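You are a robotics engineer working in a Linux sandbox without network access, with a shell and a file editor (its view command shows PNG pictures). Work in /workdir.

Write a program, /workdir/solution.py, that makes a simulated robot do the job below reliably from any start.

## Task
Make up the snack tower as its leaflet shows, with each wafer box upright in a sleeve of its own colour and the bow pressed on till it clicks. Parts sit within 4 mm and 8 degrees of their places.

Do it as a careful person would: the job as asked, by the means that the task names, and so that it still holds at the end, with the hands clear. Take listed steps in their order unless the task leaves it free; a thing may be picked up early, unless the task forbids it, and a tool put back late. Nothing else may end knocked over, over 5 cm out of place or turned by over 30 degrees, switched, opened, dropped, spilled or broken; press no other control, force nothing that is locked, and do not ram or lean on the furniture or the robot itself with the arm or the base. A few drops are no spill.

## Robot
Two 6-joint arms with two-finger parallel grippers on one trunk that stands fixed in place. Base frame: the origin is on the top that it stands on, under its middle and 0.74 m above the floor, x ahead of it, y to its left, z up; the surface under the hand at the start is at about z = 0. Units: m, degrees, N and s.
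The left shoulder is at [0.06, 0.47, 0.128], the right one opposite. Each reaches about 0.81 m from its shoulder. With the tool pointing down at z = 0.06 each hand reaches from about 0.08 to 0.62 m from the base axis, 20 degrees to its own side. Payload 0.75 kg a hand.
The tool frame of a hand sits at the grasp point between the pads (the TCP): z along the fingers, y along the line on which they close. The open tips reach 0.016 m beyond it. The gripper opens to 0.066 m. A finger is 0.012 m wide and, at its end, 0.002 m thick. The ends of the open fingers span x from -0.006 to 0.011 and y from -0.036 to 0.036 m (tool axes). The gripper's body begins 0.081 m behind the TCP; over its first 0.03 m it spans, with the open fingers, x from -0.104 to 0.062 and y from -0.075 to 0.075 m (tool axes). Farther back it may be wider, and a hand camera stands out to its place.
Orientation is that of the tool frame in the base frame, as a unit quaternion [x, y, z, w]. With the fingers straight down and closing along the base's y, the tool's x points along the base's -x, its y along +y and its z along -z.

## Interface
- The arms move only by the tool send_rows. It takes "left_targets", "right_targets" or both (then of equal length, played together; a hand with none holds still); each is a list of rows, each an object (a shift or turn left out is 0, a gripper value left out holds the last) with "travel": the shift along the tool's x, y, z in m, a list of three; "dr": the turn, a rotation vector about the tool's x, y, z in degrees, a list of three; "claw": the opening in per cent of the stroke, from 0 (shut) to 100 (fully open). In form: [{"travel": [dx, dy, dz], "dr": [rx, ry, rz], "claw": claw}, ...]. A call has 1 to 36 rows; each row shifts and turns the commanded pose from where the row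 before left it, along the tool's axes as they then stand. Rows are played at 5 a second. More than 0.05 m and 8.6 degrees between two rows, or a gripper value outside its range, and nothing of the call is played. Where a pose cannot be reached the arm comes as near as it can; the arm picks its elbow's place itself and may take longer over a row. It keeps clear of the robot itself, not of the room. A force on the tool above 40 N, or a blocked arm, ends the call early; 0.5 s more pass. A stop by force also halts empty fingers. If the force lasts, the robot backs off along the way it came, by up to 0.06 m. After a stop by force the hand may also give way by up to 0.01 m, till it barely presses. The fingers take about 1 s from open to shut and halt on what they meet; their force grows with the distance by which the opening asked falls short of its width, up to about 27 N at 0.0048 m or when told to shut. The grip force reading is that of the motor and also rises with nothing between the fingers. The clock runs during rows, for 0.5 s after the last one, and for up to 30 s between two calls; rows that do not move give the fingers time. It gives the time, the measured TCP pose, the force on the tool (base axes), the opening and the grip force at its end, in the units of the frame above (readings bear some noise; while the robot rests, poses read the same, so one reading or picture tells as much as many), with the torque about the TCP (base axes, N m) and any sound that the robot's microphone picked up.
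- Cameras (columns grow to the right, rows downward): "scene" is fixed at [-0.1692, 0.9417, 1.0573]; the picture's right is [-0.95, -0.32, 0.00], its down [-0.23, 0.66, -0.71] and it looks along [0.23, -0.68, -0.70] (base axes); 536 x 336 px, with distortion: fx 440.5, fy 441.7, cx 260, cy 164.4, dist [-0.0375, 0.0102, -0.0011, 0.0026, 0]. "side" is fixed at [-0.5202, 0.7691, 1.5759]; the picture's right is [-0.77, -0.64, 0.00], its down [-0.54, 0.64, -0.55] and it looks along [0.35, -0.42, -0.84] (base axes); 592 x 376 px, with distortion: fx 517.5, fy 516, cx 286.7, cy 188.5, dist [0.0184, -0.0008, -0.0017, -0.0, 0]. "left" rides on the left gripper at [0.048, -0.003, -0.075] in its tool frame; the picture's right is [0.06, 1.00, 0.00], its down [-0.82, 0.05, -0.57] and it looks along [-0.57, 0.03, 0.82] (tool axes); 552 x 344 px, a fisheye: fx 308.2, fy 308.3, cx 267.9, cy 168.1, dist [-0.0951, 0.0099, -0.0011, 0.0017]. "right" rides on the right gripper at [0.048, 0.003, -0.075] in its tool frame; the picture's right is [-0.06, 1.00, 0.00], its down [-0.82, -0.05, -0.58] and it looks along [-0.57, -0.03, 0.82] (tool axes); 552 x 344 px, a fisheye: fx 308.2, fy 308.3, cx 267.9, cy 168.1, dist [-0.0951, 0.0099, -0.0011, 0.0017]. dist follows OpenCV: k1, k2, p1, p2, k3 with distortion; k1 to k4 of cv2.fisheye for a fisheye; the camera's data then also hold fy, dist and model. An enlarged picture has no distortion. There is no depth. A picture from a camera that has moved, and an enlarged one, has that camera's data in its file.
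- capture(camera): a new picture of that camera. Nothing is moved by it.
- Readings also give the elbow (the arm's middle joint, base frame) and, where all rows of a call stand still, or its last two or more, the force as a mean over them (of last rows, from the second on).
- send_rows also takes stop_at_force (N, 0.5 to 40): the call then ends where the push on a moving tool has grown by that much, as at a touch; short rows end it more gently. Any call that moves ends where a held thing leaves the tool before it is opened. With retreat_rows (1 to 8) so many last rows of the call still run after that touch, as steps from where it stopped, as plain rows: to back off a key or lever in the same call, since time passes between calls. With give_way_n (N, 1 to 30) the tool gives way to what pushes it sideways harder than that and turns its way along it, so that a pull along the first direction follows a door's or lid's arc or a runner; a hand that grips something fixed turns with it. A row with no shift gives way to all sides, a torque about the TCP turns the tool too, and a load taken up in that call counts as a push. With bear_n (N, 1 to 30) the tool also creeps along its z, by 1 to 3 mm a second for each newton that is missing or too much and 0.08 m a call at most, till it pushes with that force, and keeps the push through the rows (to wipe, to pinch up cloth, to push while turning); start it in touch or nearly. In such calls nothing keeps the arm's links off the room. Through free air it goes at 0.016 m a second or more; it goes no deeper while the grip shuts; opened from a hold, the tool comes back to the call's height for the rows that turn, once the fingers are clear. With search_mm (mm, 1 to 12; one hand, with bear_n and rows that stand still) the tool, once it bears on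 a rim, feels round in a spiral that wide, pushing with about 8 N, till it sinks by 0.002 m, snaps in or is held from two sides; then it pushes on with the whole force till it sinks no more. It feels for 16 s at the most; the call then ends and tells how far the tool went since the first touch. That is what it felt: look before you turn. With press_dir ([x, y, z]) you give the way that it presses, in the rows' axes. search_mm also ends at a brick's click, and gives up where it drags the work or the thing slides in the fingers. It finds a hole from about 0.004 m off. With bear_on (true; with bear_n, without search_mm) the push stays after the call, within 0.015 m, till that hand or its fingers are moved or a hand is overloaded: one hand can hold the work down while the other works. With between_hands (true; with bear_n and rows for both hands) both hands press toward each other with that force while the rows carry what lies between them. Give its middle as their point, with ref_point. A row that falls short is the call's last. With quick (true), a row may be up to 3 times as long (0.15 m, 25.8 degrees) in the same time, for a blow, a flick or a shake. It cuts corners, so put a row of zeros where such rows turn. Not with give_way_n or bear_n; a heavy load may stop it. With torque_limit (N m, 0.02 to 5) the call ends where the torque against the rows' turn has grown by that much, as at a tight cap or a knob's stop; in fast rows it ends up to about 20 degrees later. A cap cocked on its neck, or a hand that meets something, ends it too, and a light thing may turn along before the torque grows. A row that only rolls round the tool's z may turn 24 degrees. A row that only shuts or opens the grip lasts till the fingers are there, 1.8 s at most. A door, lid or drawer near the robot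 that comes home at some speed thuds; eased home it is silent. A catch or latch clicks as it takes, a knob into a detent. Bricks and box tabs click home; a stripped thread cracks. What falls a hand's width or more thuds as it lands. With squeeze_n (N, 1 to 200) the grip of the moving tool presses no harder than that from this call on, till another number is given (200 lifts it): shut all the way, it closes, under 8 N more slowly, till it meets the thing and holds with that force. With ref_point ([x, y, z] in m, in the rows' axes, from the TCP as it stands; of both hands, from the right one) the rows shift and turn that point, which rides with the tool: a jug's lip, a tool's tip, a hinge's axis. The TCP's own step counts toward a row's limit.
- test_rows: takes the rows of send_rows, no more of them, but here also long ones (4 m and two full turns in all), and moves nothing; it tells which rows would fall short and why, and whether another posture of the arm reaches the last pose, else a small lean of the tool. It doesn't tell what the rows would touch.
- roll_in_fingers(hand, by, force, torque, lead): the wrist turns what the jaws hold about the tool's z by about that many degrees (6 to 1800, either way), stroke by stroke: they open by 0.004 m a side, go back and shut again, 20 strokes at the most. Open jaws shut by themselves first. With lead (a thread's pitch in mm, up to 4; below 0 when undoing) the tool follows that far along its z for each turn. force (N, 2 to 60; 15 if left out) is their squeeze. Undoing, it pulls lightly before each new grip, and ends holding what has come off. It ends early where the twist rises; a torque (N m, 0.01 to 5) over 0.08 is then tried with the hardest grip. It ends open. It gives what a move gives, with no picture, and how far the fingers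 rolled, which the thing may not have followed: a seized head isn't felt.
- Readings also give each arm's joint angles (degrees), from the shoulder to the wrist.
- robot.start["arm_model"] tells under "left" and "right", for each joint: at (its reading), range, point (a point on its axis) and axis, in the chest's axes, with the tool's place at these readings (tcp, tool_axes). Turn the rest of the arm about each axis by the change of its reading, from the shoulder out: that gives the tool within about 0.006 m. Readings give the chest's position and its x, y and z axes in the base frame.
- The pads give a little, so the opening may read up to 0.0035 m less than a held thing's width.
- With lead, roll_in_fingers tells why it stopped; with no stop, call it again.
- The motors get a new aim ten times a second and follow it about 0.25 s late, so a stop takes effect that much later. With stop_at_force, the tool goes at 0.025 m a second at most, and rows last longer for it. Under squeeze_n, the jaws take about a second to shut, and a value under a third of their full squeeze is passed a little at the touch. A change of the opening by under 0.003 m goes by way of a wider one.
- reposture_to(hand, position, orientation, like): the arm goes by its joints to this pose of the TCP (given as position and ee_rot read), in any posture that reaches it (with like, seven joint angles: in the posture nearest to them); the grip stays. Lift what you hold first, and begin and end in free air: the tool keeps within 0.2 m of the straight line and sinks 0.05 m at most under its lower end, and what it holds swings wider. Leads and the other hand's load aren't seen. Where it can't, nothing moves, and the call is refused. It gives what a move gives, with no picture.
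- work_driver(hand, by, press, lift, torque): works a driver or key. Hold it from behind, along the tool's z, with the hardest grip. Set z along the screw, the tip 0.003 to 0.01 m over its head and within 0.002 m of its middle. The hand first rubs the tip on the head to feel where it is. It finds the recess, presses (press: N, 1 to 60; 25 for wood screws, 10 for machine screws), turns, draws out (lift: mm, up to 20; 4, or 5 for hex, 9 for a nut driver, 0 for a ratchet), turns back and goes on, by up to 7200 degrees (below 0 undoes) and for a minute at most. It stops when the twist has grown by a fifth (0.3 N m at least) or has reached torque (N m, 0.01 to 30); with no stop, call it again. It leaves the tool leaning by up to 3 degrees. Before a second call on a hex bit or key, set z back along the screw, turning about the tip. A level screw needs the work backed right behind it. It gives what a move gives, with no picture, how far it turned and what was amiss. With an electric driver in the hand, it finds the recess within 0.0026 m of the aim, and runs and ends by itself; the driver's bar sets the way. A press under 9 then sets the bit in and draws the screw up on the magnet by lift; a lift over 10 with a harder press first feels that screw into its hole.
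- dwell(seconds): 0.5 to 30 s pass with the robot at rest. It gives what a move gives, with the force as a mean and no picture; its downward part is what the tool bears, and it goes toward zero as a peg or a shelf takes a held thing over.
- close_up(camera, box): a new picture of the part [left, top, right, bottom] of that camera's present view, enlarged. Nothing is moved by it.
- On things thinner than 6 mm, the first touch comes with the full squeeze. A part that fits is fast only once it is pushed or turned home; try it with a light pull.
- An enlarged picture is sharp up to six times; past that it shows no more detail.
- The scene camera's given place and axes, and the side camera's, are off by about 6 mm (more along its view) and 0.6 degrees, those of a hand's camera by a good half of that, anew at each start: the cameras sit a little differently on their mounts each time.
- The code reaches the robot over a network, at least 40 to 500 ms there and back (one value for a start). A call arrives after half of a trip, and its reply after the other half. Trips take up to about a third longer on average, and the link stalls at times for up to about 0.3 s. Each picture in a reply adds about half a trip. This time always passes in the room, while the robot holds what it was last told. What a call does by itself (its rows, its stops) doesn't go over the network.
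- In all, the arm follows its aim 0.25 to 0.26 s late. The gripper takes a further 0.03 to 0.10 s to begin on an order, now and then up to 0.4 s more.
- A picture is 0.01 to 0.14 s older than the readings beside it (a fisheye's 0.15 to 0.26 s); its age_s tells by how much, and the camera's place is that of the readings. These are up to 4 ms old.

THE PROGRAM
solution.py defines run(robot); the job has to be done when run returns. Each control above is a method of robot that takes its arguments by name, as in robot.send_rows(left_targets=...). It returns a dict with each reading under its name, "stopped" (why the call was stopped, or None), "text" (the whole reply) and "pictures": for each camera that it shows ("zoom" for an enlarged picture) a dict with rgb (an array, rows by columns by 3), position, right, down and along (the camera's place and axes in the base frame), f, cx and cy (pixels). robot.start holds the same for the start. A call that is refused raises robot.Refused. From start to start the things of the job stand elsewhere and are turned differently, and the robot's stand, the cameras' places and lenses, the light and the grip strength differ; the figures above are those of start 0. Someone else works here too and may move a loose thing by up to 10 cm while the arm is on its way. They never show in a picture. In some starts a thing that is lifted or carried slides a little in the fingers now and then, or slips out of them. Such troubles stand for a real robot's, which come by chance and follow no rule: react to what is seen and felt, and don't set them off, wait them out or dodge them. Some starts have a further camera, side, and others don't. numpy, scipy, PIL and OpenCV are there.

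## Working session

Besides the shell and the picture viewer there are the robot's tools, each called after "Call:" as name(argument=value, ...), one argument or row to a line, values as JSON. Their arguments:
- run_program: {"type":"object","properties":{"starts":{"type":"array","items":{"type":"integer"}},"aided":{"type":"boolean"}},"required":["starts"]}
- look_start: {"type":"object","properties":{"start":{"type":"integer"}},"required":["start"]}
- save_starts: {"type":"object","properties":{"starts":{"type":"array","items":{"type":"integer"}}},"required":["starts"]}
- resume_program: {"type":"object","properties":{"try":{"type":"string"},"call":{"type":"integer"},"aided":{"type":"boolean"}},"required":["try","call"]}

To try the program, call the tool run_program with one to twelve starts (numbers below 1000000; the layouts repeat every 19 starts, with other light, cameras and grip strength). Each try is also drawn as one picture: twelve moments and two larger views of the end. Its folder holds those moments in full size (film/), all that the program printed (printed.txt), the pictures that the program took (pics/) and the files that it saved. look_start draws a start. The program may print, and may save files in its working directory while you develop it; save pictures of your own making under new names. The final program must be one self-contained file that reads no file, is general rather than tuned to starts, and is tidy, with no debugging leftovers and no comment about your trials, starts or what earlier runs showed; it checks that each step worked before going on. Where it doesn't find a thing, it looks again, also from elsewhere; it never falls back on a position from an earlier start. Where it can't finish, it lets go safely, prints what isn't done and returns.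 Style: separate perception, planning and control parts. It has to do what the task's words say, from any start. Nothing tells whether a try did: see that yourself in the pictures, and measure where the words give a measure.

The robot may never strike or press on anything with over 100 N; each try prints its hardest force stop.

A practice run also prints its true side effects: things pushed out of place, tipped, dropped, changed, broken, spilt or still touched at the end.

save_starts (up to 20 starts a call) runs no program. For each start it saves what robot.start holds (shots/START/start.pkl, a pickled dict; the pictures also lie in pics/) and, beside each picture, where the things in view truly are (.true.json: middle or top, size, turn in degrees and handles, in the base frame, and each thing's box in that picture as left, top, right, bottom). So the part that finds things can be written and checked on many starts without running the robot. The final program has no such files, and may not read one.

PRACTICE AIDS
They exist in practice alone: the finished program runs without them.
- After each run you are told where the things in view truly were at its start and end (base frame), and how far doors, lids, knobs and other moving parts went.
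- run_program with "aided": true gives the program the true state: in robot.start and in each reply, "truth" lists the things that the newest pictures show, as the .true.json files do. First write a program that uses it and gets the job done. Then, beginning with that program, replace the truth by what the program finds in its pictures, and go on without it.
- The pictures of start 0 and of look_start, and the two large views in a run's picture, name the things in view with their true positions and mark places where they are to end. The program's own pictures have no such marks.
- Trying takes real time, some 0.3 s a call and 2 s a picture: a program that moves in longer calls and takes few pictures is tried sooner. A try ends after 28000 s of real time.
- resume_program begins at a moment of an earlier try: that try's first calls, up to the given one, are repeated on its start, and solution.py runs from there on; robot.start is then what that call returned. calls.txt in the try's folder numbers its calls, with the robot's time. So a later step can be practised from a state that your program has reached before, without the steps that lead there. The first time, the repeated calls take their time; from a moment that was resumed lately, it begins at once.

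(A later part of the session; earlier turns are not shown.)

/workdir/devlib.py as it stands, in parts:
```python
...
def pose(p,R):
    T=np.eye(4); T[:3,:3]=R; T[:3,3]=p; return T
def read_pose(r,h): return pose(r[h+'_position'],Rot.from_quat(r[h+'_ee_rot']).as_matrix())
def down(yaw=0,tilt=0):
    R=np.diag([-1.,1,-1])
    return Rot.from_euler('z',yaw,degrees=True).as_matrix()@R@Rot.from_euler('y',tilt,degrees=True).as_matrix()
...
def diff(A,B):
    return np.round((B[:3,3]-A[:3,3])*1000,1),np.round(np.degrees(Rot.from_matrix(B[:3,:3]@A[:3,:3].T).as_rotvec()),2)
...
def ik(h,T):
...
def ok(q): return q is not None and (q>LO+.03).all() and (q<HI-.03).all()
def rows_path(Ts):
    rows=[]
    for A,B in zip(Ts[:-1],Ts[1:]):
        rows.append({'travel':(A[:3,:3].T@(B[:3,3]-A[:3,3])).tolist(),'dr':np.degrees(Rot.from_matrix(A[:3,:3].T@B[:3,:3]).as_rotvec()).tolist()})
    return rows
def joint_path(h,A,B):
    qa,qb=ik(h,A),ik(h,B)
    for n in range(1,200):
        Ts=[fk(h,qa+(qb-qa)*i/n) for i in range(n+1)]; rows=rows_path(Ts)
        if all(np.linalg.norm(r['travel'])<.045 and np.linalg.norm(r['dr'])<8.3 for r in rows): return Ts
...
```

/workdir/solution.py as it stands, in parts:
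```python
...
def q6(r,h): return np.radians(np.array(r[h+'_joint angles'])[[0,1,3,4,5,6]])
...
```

Call:
run_program(
  starts=[14],
)

```text
start 14: the program ran to its end; ended at 160 s after 121 calls; force stops 0; side effects: none; picture: runs/009_start14/film.png
truly, at the start (base frame, m): tower base middle [0.224, 0.015, 0.073], turned -90.0 degrees; wafer box middle [0.384, 0.333, 0.057], turned -163.0 degrees; wafer box middle [0.15, 0.143, 0.057], turned -19.0 degrees; wafer box middle [0.305, 0.271, 0.057], turned 160.0 degrees; wafer box middle [0.046, 0.154, 0.048], turned 14.0 degrees; wafer box middle [0.396, 0.183, 0.057], turned -95.0 degrees; wafer box middle [0.396, 0.059, 0.057], turned -13.0 degrees; upper tier middle [0.314, -0.21, 0.046], turned -90.0 degrees; sweet tube middle [0.195, -0.235, 0.047], turned -101.0 degrees; sweet tube middle [0.02, -0.197, 0.038], turned -114.0 degrees; sweet tube middle [0.154, -0.374, 0.038], turned -154.0 degrees; sweet tube middle [0.131, -0.35, 0.011], turned 1.0 degrees; ribbon bow middle [0.045, 0.258, 0.024], turned 164.0 degrees; red dishcloth middle [0.348, -0.464, 0.019]; yellow duster middle [0.315, 0.485, 0.014]; tower kit board middle [0.259, 0.015, 0.011], turned -90.0 degrees
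truly, at the end (base frame, m): tower base middle [0.224, 0.015, 0.073], turned -90.0 degrees; wafer box middle [0.384, 0.333, 0.057], turned -163.0 degrees; wafer box middle [0.15, 0.143, 0.057], turned -19.0 degrees; wafer box middle [0.305, 0.271, 0.057], turned 160.0 degrees; wafer box middle [0.046, 0.154, 0.048], turned 14.0 degrees; wafer box middle [0.396, 0.183, 0.057], turned -95.0 degrees; wafer box middle [0.396, 0.059, 0.057], turned -13.0 degrees; upper tier middle [0.314, -0.21, 0.046], turned -90.0 degrees; sweet tube middle [0.195, -0.235, 0.047], turned -101.0 degrees; sweet tube middle [0.02, -0.197, 0.038], turned -114.0 degrees; sweet tube middle [0.154, -0.374, 0.038], turned -154.0 degrees; sweet tube middle [0.131, -0.35, 0.011], turned 1.0 degrees; ribbon bow middle [0.045, 0.258, 0.024], turned 164.0 degrees; tower kit board middle [0.259, 0.015, 0.011], turned -90.0 degrees; yellow duster middle [0.315, 0.485, 0.014]; red dishcloth middle [0.348, -0.464, 0.019]
```

```bash
cd /workdir; export OMP_NUM_THREADS=1 OPENBLAS_NUM_THREADS=1; python3 - <<'EOF'
from devlib import *
np.set_printoptions(linewidth=200,suppress=True,precision=1)
L=pickle.load(open('runs/009_start14/log.pkl','rb'))
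for h,tag,T,R,q,f,t in L:
    d,a=diff(T,R); print(h[0],tag[:12].ljust(7),'%5.1f'%t,d,np.degrees(q-ik(h,T)),np.array(f))
EOF
cat runs/009_start14/stop.txt
```

```text
r repo      4.3 [ 0.3 -1.3 -0.6] [-0.   0.2 -0.3 -0.1  0.5  0. ] [1.  1.3 2.8]
r step      5.2 [ 1.1 -3.2 -4.5] [-0.1  0.2  0.4 -0.4  0.2 -0.4] [-3.7 -9.2 -4.8]
r dwell     6.8 [ 0.6 -2.4 -4.1] [-0.1  0.2  0.4 -0.1  0.2 -0.4] [-2.2 -6.3 -1.7]
r dwell    11.3 [ 0.4 -1.6 -4.2] [-0.   0.3  0.2 -0.1  0.2 -0.4] [-1.1 -5.1 -1.9]
r back     12.5 [ -0.4   1.6 -18.2] [ 0.2  2.3 -0.1 -0.   0.5  0.2] [3.4 8.5 1.8]
r step     13.2 [ -1.1   4.2 -16.8] [ 0.4  2.4 -0.6  0.1  0.6  0.2] [5.  8.9 1.8]
r back     14.4 [ 0.5 -3.1 -5.9] [-0.1  0.4  0.4 -0.2  0.4 -0.4] [-2.9 -6.9 -3.8]
r step     15.2 [ 2.1 -3.3 -5.1] [-0.2  0.2  0.5 -0.4  0.1 -0.3] [-3.5 -8.7 -3.2]
r dwell    16.7 [ 1.6 -2.2 -5.5] [-0.1  0.4  0.2 -0.3  0.2 -0.2] [-2.4 -7.8 -3.1]
r dwell    21.3 [ 1.4 -1.4 -5.1] [-0.1  0.5  0.1 -0.3  0.3 -0.2] [-0.9 -5.  -1.8]
r back     22.5 [  0.1   2.4 -18.1] [-0.   2.4 -0.4  0.4  0.6 -0.3] [4.5 9.7 2.7]
r step     23.2 [  0.8   3.7 -17.8] [-0.   2.5 -0.5  0.4  0.4 -0.3] [5.3 7.8 3.1]
r back     24.4 [  2.3  -3.7 -10. ] [-0.5  0.5  1.   0.1 -0.2 -0.8] [-1.7 -6.  -3.8]
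r away     25.2 [ 1.5 -1.9 -1.5] [-0.3  0.   0.3  0.2 -0.1  0.2] [1.1 1.2 4.1]
r back     25.9 [ -0.8  -0.7 -17.7] [ 0.2  1.5  1.  -0.3 -0.2 -0.4] [-1.6 -3.3 -4.1]
r dither   29.1 [  1.6  -0.8 -13.9] [-0.1  1.5  0.3 -0.1  0.2  0. ] [ 0.5  1.4 -0.7]
r away     29.9 [  0.3   1.3 -24.9] [ 0.1  2.3  1.1 -0.  -0.5 -0.6] [ 0.1 -0.5 -4.3]
r back     30.9 [ 1.3  0.4 -5. ] [-0.2  0.8 -0.2  0.3  0.1 -0.1] [1.8 2.9 2.9]
r dither   34.0 [  1.4   1.  -13.8] [-0.   1.7  0.  -0.1  0.2  0.1] [2.1 3.  0.8]
r away     34.8 [ 2.6  0.3 -0.6] [-0.2  0.2 -0.2 -0.1 -0.2 -0.1] [1.3 1.3 2.8]
r back     35.6 [ -4.1  -1.2 -22. ] [0.4 1.7 1.3 0.1 0.  0.5] [ 0.1  2.4 -2.1]
r dither   38.7 [ -0.1  -2.3 -10. ] [-0.1  0.6  0.8 -0.  -0.1  0. ] [-2.3 -4.1 -2.1]
r away     39.5 [ 0.6 -4.6 -6.7] [-0.2 -0.1  1.4 -0.2 -0.4  0.2] [-4.1 -8.5 -4.1]
r back     40.3 [ -1.6   1.6 -11.9] [ 0.1  1.4  0.1  0.5  0.2 -0.5] [3.1 7.  3. ]
r dither   43.1 [ -0.5   0.4 -14.1] [ 0.1  1.3  0.5 -0.  -0.1  0.2] [0.8 2.1 0.6]
r away     43.8 [-0.8  2.8  0.4] [ 0.1  0.2 -0.3  0.4 -0.3 -0.4] [0.4 0.7 2.3]
r back     44.6 [  3.3  -3.9 -17.4] [-0.5  1.7  0.5 -0.   0.7 -0.2] [-1.9 -2.6 -2.6]
r dither   47.4 [  0.4   1.3 -14.3] [-0.   1.7  0.   0.1  0.2 -0.1] [-2.  -3.3 -4.8]
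r away     48.1 [  3.    1.3 -24.1] [-0.1  2.9 -0.2 -0.3  0.9 -0.2] [ 0.7  0.6 -2.9]
r back     49.0 [-0.5  5.7 -6.5] [ 0.3  1.4 -0.9  0.4  0.   0.2] [1.9 4.1 2.4]
r dither   51.8 [  1.3   2.2 -12.4] [-0.   1.8 -0.4 -0.   0.3 -0.1] [2.1 6.4 4.2]
r z-10     52.8 [  1.    1.9 -11.5] [-0.   1.8 -0.4 -0.   0.4 -0.1] [3.  5.5 3. ]
r z-10     53.7 [ 1.4  2.3 -9.2] [ 0.1  1.7 -0.7 -0.   0.5 -0.1] [3.5 4.4 3.4]
r z-10     54.7 [  0.5   1.2 -10.6] [ 0.1  1.5 -0.2 -0.   0.2 -0.2] [1.9 5.7 3. ]
r z+10     55.7 [ -0.4  -0.8 -17.4] [ 0.1  1.6  0.8 -0.  -0.2 -0.1] [-1.6 -3.2 -4.2]
r z+10     56.6 [  0.5   0.7 -14.8] [ 0.1  1.7  0.2 -0.   0.1 -0.1] [-1.4 -4.9 -4.2]
r z+10     57.6 [  0.4   0.6 -16.6] [ 0.1  1.7  0.4 -0.   0.  -0.1] [-2.1 -4.4 -5.1]
r x+2      58.6 [ -0.8   1.5 -14.1] [ 0.2  1.6  0.3 -0.1  0.   0.2] [-3.3 -5.  -4.7]
r x+2      59.5 [ -1.3   1.3 -12.2] [ 0.3  1.4  0.2 -0.2  0.1  0.3] [-2.5 -5.5 -4.4]
r x+2      60.5 [ -1.    0.8 -11.2] [ 0.2  1.2  0.3 -0.2  0.   0.1] [-2.9 -6.8 -5. ]
r x+2      61.5 [ -1.3   0.4 -10.3] [ 0.2  1.   0.3 -0.2  0.   0.2] [-3.4 -4.9 -4. ]
r x+2      62.4 [-1.7 -0.  -9.4] [ 0.3  0.8  0.5 -0.3 -0.   0.2] [-4.1 -5.3 -4.2]
r x+2      63.4 [-1.5 -0.7 -8.3] [ 0.2  0.6  0.6 -0.2  0.   0.2] [-4.5 -7.  -4.3]
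r x+2      64.4 [-0.5 -0.4 -6.6] [ 0.2  0.6  0.3 -0.2  0.   0.1] [-4.7 -7.7 -4.2]
r x+2      65.4 [-1.9 -0.6 -6.6] [ 0.3  0.4  0.5 -0.3 -0.   0.3] [-3.8 -6.7 -3.4]
r x+2      66.3 [-1.8  0.5 -6.3] [ 0.4  0.6  0.2 -0.3  0.1  0.2] [-5.1 -8.3 -3.8]
r x+2      67.3 [-1.6  0.5 -6.8] [ 0.3  0.6  0.2 -0.3  0.   0.3] [-3.3 -7.5 -3.9]
r x-2      68.3 [ 0.5  0.7 -6.7] [ 0.1  0.8 -0.  -0.2  0.1  0. ] [-1.4 -4.3 -1.2]
r x-2      69.2 [ 1.7  1.2 -6.9] [-0.1  1.1 -0.3 -0.2  0.2 -0.1] [1.5 1.8 2.5]
r x-2      70.2 [ 1.6  1.3 -8.3] [-0.   1.3 -0.4 -0.1  0.2 -0.1] [2.4 4.6 4. ]
r x-2      71.2 [ 3.5  1.2 -8.5] [-0.3  1.5 -0.5 -0.   0.3 -0.3] [2.6 2.9 3.8]
r x-2      72.1 [  2.9   0.8 -12.1] [-0.3  1.7 -0.2  0.   0.3 -0.3] [3.3 6.3 3. ]
r x-2      73.1 [  3.    0.7 -13.4] [-0.3  1.9 -0.3  0.   0.3 -0.3] [3.3 5.8 3.1]
r x-2      74.1 [  2.8   1.9 -14.1] [-0.2  2.  -0.4 -0.   0.3 -0.3] [3.9 6.5 3.1]
r x-2      75.0 [  2.6   2.1 -15.2] [-0.1  2.2 -0.5  0.   0.4 -0.2] [4.1 5.9 2.6]
r x-2      76.0 [  2.5   2.6 -16. ] [-0.1  2.4 -0.5  0.   0.4 -0.2] [4.3 7.5 2.5]
r x-2      77.0 [  3.    2.4 -17.3] [-0.2  2.5 -0.5  0.1  0.4 -0.4] [4.1 7.6 3.6]
r stopf None  78.8 [  1.9   0.8 -15.5] [-0.2  2.1 -0.3  0.1  0.3 -0.4] [3.9 6.9 2.5]
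r after    79.5 [  1.8   0.7 -15.8] [-0.2  2.1 -0.2 -0.   0.3 -0.4] [4.1 7.1 1.6]
l repo     82.9 [ 1.   0.1 -4.4] [-0.2  1.1 -0.2  0.2  0.4 -0.3] [ 3.6 -2.1  2. ]
l step     83.7 [-2.3  4.1 -4.4] [-0.  -0.3  1.1 -0.3 -0.1  0.1] [-4.1  3.8 -4.2]
l dwell    85.3 [-3.3  3.2 -4.4] [ 0.2 -0.2  1.  -0.2  0.1  0.3] [-2.2  3.9 -3.3]
l dwell    89.8 [-3.   2.5 -3.3] [ 0.2 -0.2  0.8 -0.2  0.2  0.3] [-3.1  2.2 -1.6]
l back     91.0 [-1.1 -0.1 -6.7] [ 0.1  1.   0.3  0.1  0.3 -0.1] [ 3.7 -4.1  3.9]
l step     91.8 [-1.4 -2.4 -5.5] [ 0.3  1.3 -0.3  0.5  0.9  0. ] [ 4.4 -3.3  3.1]
l back     92.9 [-2.1  2.3 -3. ] [-0.1 -0.1  0.6 -0.   0.1 -0.3] [-3.5  3.2 -3. ]
l step     93.7 [-0.9  1.7 -3.3] [ 0.2  0.2  0.4 -0.4  0.1  0.2] [-2.6  3.8 -3.4]
l dwell    95.3 [-1.3  0.5 -3.4] [ 0.4  0.4  0.3 -0.3  0.3  0.4] [-2.6  4.4 -3. ]
l dwell    99.8 [-1.  -0.3 -2.6] [ 0.5  0.4  0.1 -0.3  0.3  0.4] [-1.1  3.2 -2.1]
l back    101.0 [-0.2 -4.1 -8.7] [ 0.6  1.8 -0.1  0.2  0.1  0.4] [ 5.  -4.   1.4]
l step    101.8 [-0.8 -4.2 -7.7] [ 0.7  1.6 -0.1  0.2  0.2  0.5] [ 5.  -3.5  1.6]
l back    102.9 [-2.   3.1 -4.3] [-0.1 -0.1  0.9 -0.2 -0.1 -0.1] [-3.   2.9 -3.2]
l away    103.7 [ -3.5   1.7 -10.9] [0.1 1.1 0.8 0.3 0.8 0.1] [-1.  -0.2 -3. ]
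l back    104.5 [2.2 1.4 2.6] [-0.3 -0.1 -0.3 -0.2 -0.1 -0.3] [1.  0.2 3. ]
l dither  107.7 [ 0.9 -0.2 -5.4] [-0.2  0.9  0.1  0.2 -0.  -0.5] [ 4.5 -3.4  3.1]
l away    108.5 [ -0.7  -0.5 -10.8] [ 0.2  1.3  0.8  0.1 -0.2 -0.4] [-0.4 -0.8 -4.5]
l back    109.3 [-1.   0.9 -0.4] [-0.2  0.   0.1  0.4  0.2  0.1] [-0.1  0.1  3.1]
l dither  112.5 [-0.4  1.2 -4.9] [ 0.1  0.7  0.2 -0.2  0.3 -0.1] [ 0.3 -0.2 -0.6]
l away    113.2 [-1.1 -0.9 -0.4] [ 0.1  0.2 -0.1  0.3  0.3 -0.6] [-0.3 -0.8  3.4]
l back    114.0 [  0.9   0.6 -12.8] [-0.1  1.7  0.8 -0.1 -0.3  0.3] [ 0.5  0.4 -3.5]
l dither  117.2 [-0.4  0.4 -5.2] [-0.1  0.6  0.4  0.2 -0.  -0.4] [ 3.8 -2.2  2.6]
l away    117.9 [-2.   3.8 -3.8] [-0.2 -0.3  1.  -0.  -0.1 -0.2] [-3.   3.9 -3.4]
l back    118.7 [-1.7 -1.6 -5.8] [ 0.3  1.2 -0.1  0.3  0.8  0.4] [ 4.1 -3.9  3. ]
l dither  121.5 [ 0.3  0.8 -6.8] [-0.1  1.   0.3 -0.   0.1 -0.2] [ 0.8 -1.1 -1. ]
l away    122.3 [1.9 0.3 0.8] [-0.3 -0.1 -0.   0.1 -0.4  0.2] [0.4 0.6 1.8]
l back    123.0 [ -2.3   1.1 -11.8] [ 0.1  1.5  0.8  0.1  0.4 -0.5] [-0.5  0.2 -2.8]
l dither  125.8 [-0.8 -0.5 -6.6] [ 0.2  0.8  0.5 -0.  -0.1  0. ] [-1.1 -0.1 -2.4]
l away    126.6 [-0.2  1.6 -0.1] [-0.2  0.  -0.  -0.   0.2  0.3] [ 0.5 -0.3  3.3]
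l back    127.4 [ -1.7  -2.  -11.8] [ 0.5  1.5  0.7  0.1 -0.1 -0.1] [-0.2  0.3 -3.9]
l dither  130.2 [ 0.3  1.  -6.5] [-0.2  0.7  0.5  0.1 -0.1 -0.3] [-2.2  2.1 -2.8]
l z-10    131.2 [ 0.9  0.5 -2.1] [-0.2  0.6 -0.2  0.1  0.2 -0.5] [ 1.8 -1.7  3. ]
l z-10    132.2 [ 0.6  0.5 -0.5] [-0.2  0.4 -0.3  0.2  0.4 -0.5] [ 0.7 -0.2  3.9]
l z-10    133.1 [-0.1  1.1  0. ] [-0.2  0.1 -0.2  0.2  0.4 -0.6] [ 1.7 -0.7  2.4]
l z+10    134.1 [-1.1  1.8 -5.9] [-0.2  0.5  0.6  0.2 -0.1 -0.3] [-3.   2.  -3.2]
l z+10    135.1 [-0.8  1.8 -6.4] [-0.2  0.7  0.6  0.1 -0.  -0.1] [-3.   1.9 -3.5]
l z+10    136.0 [ 0.1  1.1 -6.8] [-0.2  0.8  0.6  0.1 -0.2 -0.1] [-1.3  2.2 -3.1]
l x+2     137.0 [-0.8  1.8 -5.8] [-0.2  0.5  0.6  0.  -0.2 -0.3] [-3.3  2.3 -2.2]
l x+2     138.0 [-0.9  1.6 -4. ] [-0.2  0.2  0.5 -0.  -0.  -0.3] [-3.5  3.1 -3.2]
l x+2     138.9 [-1.2  1.5 -4.2] [-0.1  0.2  0.5  0.1  0.  -0.2] [-3.9  2.2 -3.9]
l x+2     139.9 [-1.4  1.3 -3.3] [-0.1  0.2  0.4  0.   0.1 -0.1] [-4.4  3.2 -3.6]
l x+2     140.9 [-1.6  1.6 -4.4] [ 0.   0.3  0.5 -0.   0.2 -0.2] [-4.3  3.  -2.6]
l x+2     141.8 [-1.6  0.9 -3.8] [ 0.1  0.4  0.4 -0.   0.2 -0.1] [-4.4  3.3 -2.7]
l x+2     142.8 [-2.3  1.5 -4.6] [ 0.1  0.3  0.6  0.   0.3 -0. ] [-3.8  2.8 -1.9]
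l x+2     143.8 [-2.3  1.1 -4. ] [ 0.1  0.3  0.4 -0.   0.3  0. ] [-5.1  3.1 -3.6]
l x+2     144.8 [-1.6  1.4 -3.4] [ 0.   0.3  0.3  0.1  0.4 -0.1] [-3.7  1.5 -2.8]
l x+2     145.7 [-2.8  1.7 -3.7] [ 0.1  0.2  0.5  0.   0.4 -0. ] [-4.1  3.4 -3.8]
l x-2     146.7 [-0.3  1.4 -3.3] [-0.2  0.6  0.1  0.1  0.3 -0.2] [-1.3  2.2 -2.8]
l x-2     147.7 [ 1.6  1.4 -3.4] [-0.4  0.9 -0.2  0.1  0.2 -0.5] [1.  0.1 1.4]
l x-2     148.6 [ 2.5 -0.1 -3.9] [-0.4  1.2 -0.3  0.1  0.2 -0.4] [ 3.  -1.8  3.1]
l x-2     149.6 [ 3.4 -0.6 -4.8] [-0.3  1.5 -0.5  0.2  0.1 -0.4] [ 4.1 -2.3  2. ]
l x-2     150.6 [ 2.4 -0.7 -7.1] [-0.3  1.5 -0.2  0.2  0.1 -0.4] [ 5.2 -3.4  2.7]
l x-2     151.5 [ 2.2 -0.4 -7.6] [-0.3  1.5 -0.1  0.2  0.  -0.4] [ 5.1 -3.   1.6]
l x-2     152.5 [ 2.7 -0.8 -6.7] [-0.3  1.5 -0.2  0.3 -0.1 -0.4] [ 5.4 -4.2  2.7]
l x-2     153.5 [ 3.2 -1.5 -6.8] [-0.3  1.6 -0.3  0.3 -0.1 -0.4] [ 5.5 -2.3  2.2]
l x-2     154.4 [ 2.9 -1.6 -7. ] [-0.3  1.6 -0.3  0.2 -0.1 -0.3] [ 5.  -3.7  1.7]
l x-2     155.4 [ 2.8 -1.5 -6.5] [-0.3  1.5 -0.2  0.3 -0.1 -0.4] [ 5.5 -3.   2.1]
l stopf None 157.2 [-0.3 -1.1 -3.4] [ 0.1  0.9 -0.3  0.2  0.5 -0.1] [ 3.4 -2.8  2.6]
l after   157.9 [-0.4 -1.1 -3.6] [ 0.1  0.9 -0.3  0.2  0.4 -0.1] [ 3.7 -1.6  2.8]cat: runs/009_start14/stop.txt: No such file or directory
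```

```bash
cd /workdir
cp devlib.py solution.py; cat >> solution.py <<'EOF'
VIEWS=[((.22,.17,.28),-75,5),((.38,.14,.29),-140,10),((.14,.12,.28),-10,5),((.10,.26,.26),-110,25),((.34,.33,.28),-150,0),((.44,.30,.30),-45,25),((.24,.36,.28),-15,10)]
def run(robot):
    log=[]; mv=[]; Z={'travel':[0,0,0]}; cur={}
    def go(h,T):
        Ts=joint_path(h,cur[h],T); r=robot.send_rows(**{h+'_targets':rows_path(Ts)+[Z]})
        mv.append((h,ik(h,cur[h]),ik(h,T),ik(h,read_pose(r,h)),r[h+'_ft_force'],r[h+'_torque'])); cur[h]=T
    park=lambda s:pose([.25,s*.45,.3],down(0,0))
    try:
        for h,s in(('left',1),('right',-1)):
            T=read_pose(robot.start,h); T[2,3]+=.02
            robot.reposture_to(hand=h,position=T[:3,3].tolist(),orientation=Rot.from_matrix(T[:3,:3]).as_quat().tolist()); cur[h]=T
            go(h,park(s))
        for h,s in(('left',1),('right',-1)):
            for p,yaw,tilt in VIEWS:
                go(h,pose([p[0],s*p[1],p[2]],down(s*yaw,tilt))); r=robot.capture(camera=h)
                log.append(dict(cam=h,pic=r['pictures'][h],read={k:v for k,v in r.items() if k not in('pictures','truth','text')},truth=r.get('truth')))
            go(h,park(s))
        for c in robot.start['pictures']:
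            if c in('scene','side'):
                r=robot.capture(camera=c); log.append(dict(cam=c,pic=r['pictures'][c],truth=r.get('truth')))
    finally:
        pickle.dump((log,mv),open('log.pkl','wb'))
EOF
python3 - <<'EOF'
exec(open('/workdir/solution.py').read())
for p,y,t in VIEWS:
    q=ik('left',pose(p,down(y,t))); print(np.degrees(q).round(),ok(q))
EOF
```

```text
[ 63.   0.  80.  -1. 105. -13.] True
[ 50.  25.  43. -11. 112. -94.] True
[ 75.   2.  78.   5. 102.  66.] True
[ 88. -13. 102. -10. 114. -25.] True
[  27.   -8.   89.   -0.   99. -123.] TrueAttributeError: 'NoneType' object has no attribute 'degrees'

The above exception was the direct cause of the following exception:

Traceback (most recent call last):
  File "<stdin>", line 3, in <module>
TypeError: loop of ufunc does not support argument 0 of type NoneType which has no callable degrees method
```

```bash
cd /workdir; sed -i 's/((.44,.30,.30),-45,25)/((.41,.31,.28),-45,15)/' solution.py; python3 - <<'EOF'
exec(open('/workdir/solution.py').read())
for p,y,t in VIEWS:
    q=ik('left',pose(p,down(y,t))); print(np.degrees(q).round(),ok(q))
import glob
for s in range(19):
    d=pickle.load(open(f'shots/{s}/start.pkl','rb')); print(s,d['left_position'],d['right_position'],np.degrees(q6(d,'left')).round(),np.degrees(q6(d,'right')).round(),'side' in d['pictures'])
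EOF
```

```text
[ 63.   0.  80.  -1. 105. -13.] True
[ 50.  25.  43. -11. 112. -94.] True
[ 75.   2.  78.   5. 102.  66.] True
[ 88. -13. 102. -10. 114. -25.] True
[  27.   -8.   89.   -0.   99. -123.] True
[ 27.  17.  59.  -5. 119. -20.] True
[ 29. -21. 102.   3. 109.  15.] True
0 [0.3637, 0.3646, 0.2497] [0.29, -0.0122, 0.2493] [19. -7. 94. -0. 94. 19.] [ 63.  44.  17.   0. 119.  63.] True
1 [0.2821, 0.2149, 0.3075] [0.2879, -0.0376, 0.2479] [ 49.  -2.  77.  -0. 106.  49.] [ 62.  31.  41.   0. 109.  62.] True
2 [0.3216, 0.2677, 0.2507] [0.286, -0.0496, 0.291] [38. -5. 91.  0. 94. 38.] [ 62.  34.  26.   0. 120.  62.] True
3 [0.2758, 0.09, 0.288] [0.306, -0.1773, 0.249] [ 60.  19.  52.   0. 110.  60.] [50.  5. 80.  0. 96. 50.] True
4 [0.3045, 0.1815, 0.277] [0.3441, -0.0858, 0.2485] [ 50.   5.  74.   0. 101.  50.] [ 54.  28.  46.   0. 107.  53.] True
5 [0.2808, 0.2168, 0.3166] [0.2889, -0.0288, 0.2482] [ 49.  -2.  75.   0. 107.  49.] [ 63.  35.  34.   0. 112.  63.] True
6 [0.3065, 0.178, 0.25] [0.2883, -0.0324, 0.2474] [50.  5. 80.  0. 96. 50.] [ 62.  33.  37.   0. 111.  62.] True
7 [0.3155, 0.2759, 0.3198] [0.2883, -0.0342, 0.2469] [ 37.  -4.  78.   0. 107.  37.] [ 62.  32.  39.   0. 110.  62.] True
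8 [0.3157, 0.1609, 0.2498] [0.3375, -0.1088, 0.2478] [50.  9. 75.  0. 97. 50.] [ 53.  21.  57.  -0. 103.  52.] True
9 [0.3028, 0.1852, 0.2947] [0.2885, -0.0295, 0.2481] [ 50.   5.  71.   0. 105.  50.] [ 63.  34.  35.   0. 111.  62.] True
10 [0.3523, 0.2266, 0.2502] [0.3402, -0.0987, 0.2487] [40.  5. 80.  0. 96. 40.] [ 53.  24.  53.   0. 104.  53.] True
11 [0.335, 0.2512, 0.2502] [0.3471, -0.0714, 0.2484] [38. -1. 87. -0. 95. 38.] [ 54.  32.  39.   0. 110.  54.] True
12 [0.2712, 0.2286, 0.3324] [0.3002, -0.4701, 0.3265] [ 49.  -4.  74.   0. 110.  49.] [  0. -19.  91.  -0. 109.  -0.] True
13 [0.3125, 0.1675, 0.2496] [0.3963, -0.471, 0.248] [50.  7. 76.  0. 97. 50.] [-0. -4. 91.  0. 94. -0.] True
14 [0.3219, 0.2682, 0.2495] [0.3957, -0.4694, 0.2046] [38. -5. 92.  0. 94. 38.] [ 0. -4. 99.  0. 85. -0.] True
15 [0.3991, 0.3261, 0.2495] [0.396, -0.4701, 0.2049] [23.  2. 83.  0. 95. 23.] [ 0. -4. 99. -0. 85. -0.] True
16 [0.3494, 0.0629, 0.2476] [0.3053, -0.1802, 0.2507] [ 55.  36.  32.   0. 113.  54.] [50.  4. 80.  0. 96. 50.] True
17 [0.3023, 0.1853, 0.2495] [0.3961, -0.4703, 0.2442] [50.  3. 82.  0. 96. 50.] [-0. -4. 92.  0. 93. -0.] True
18 [0.3594, 0.3309, 0.2511] [0.2895, -0.0188, 0.248] [25. -5. 92.  0. 94. 25.] [ 63.  39.  26.   0. 116.  63.] True
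```

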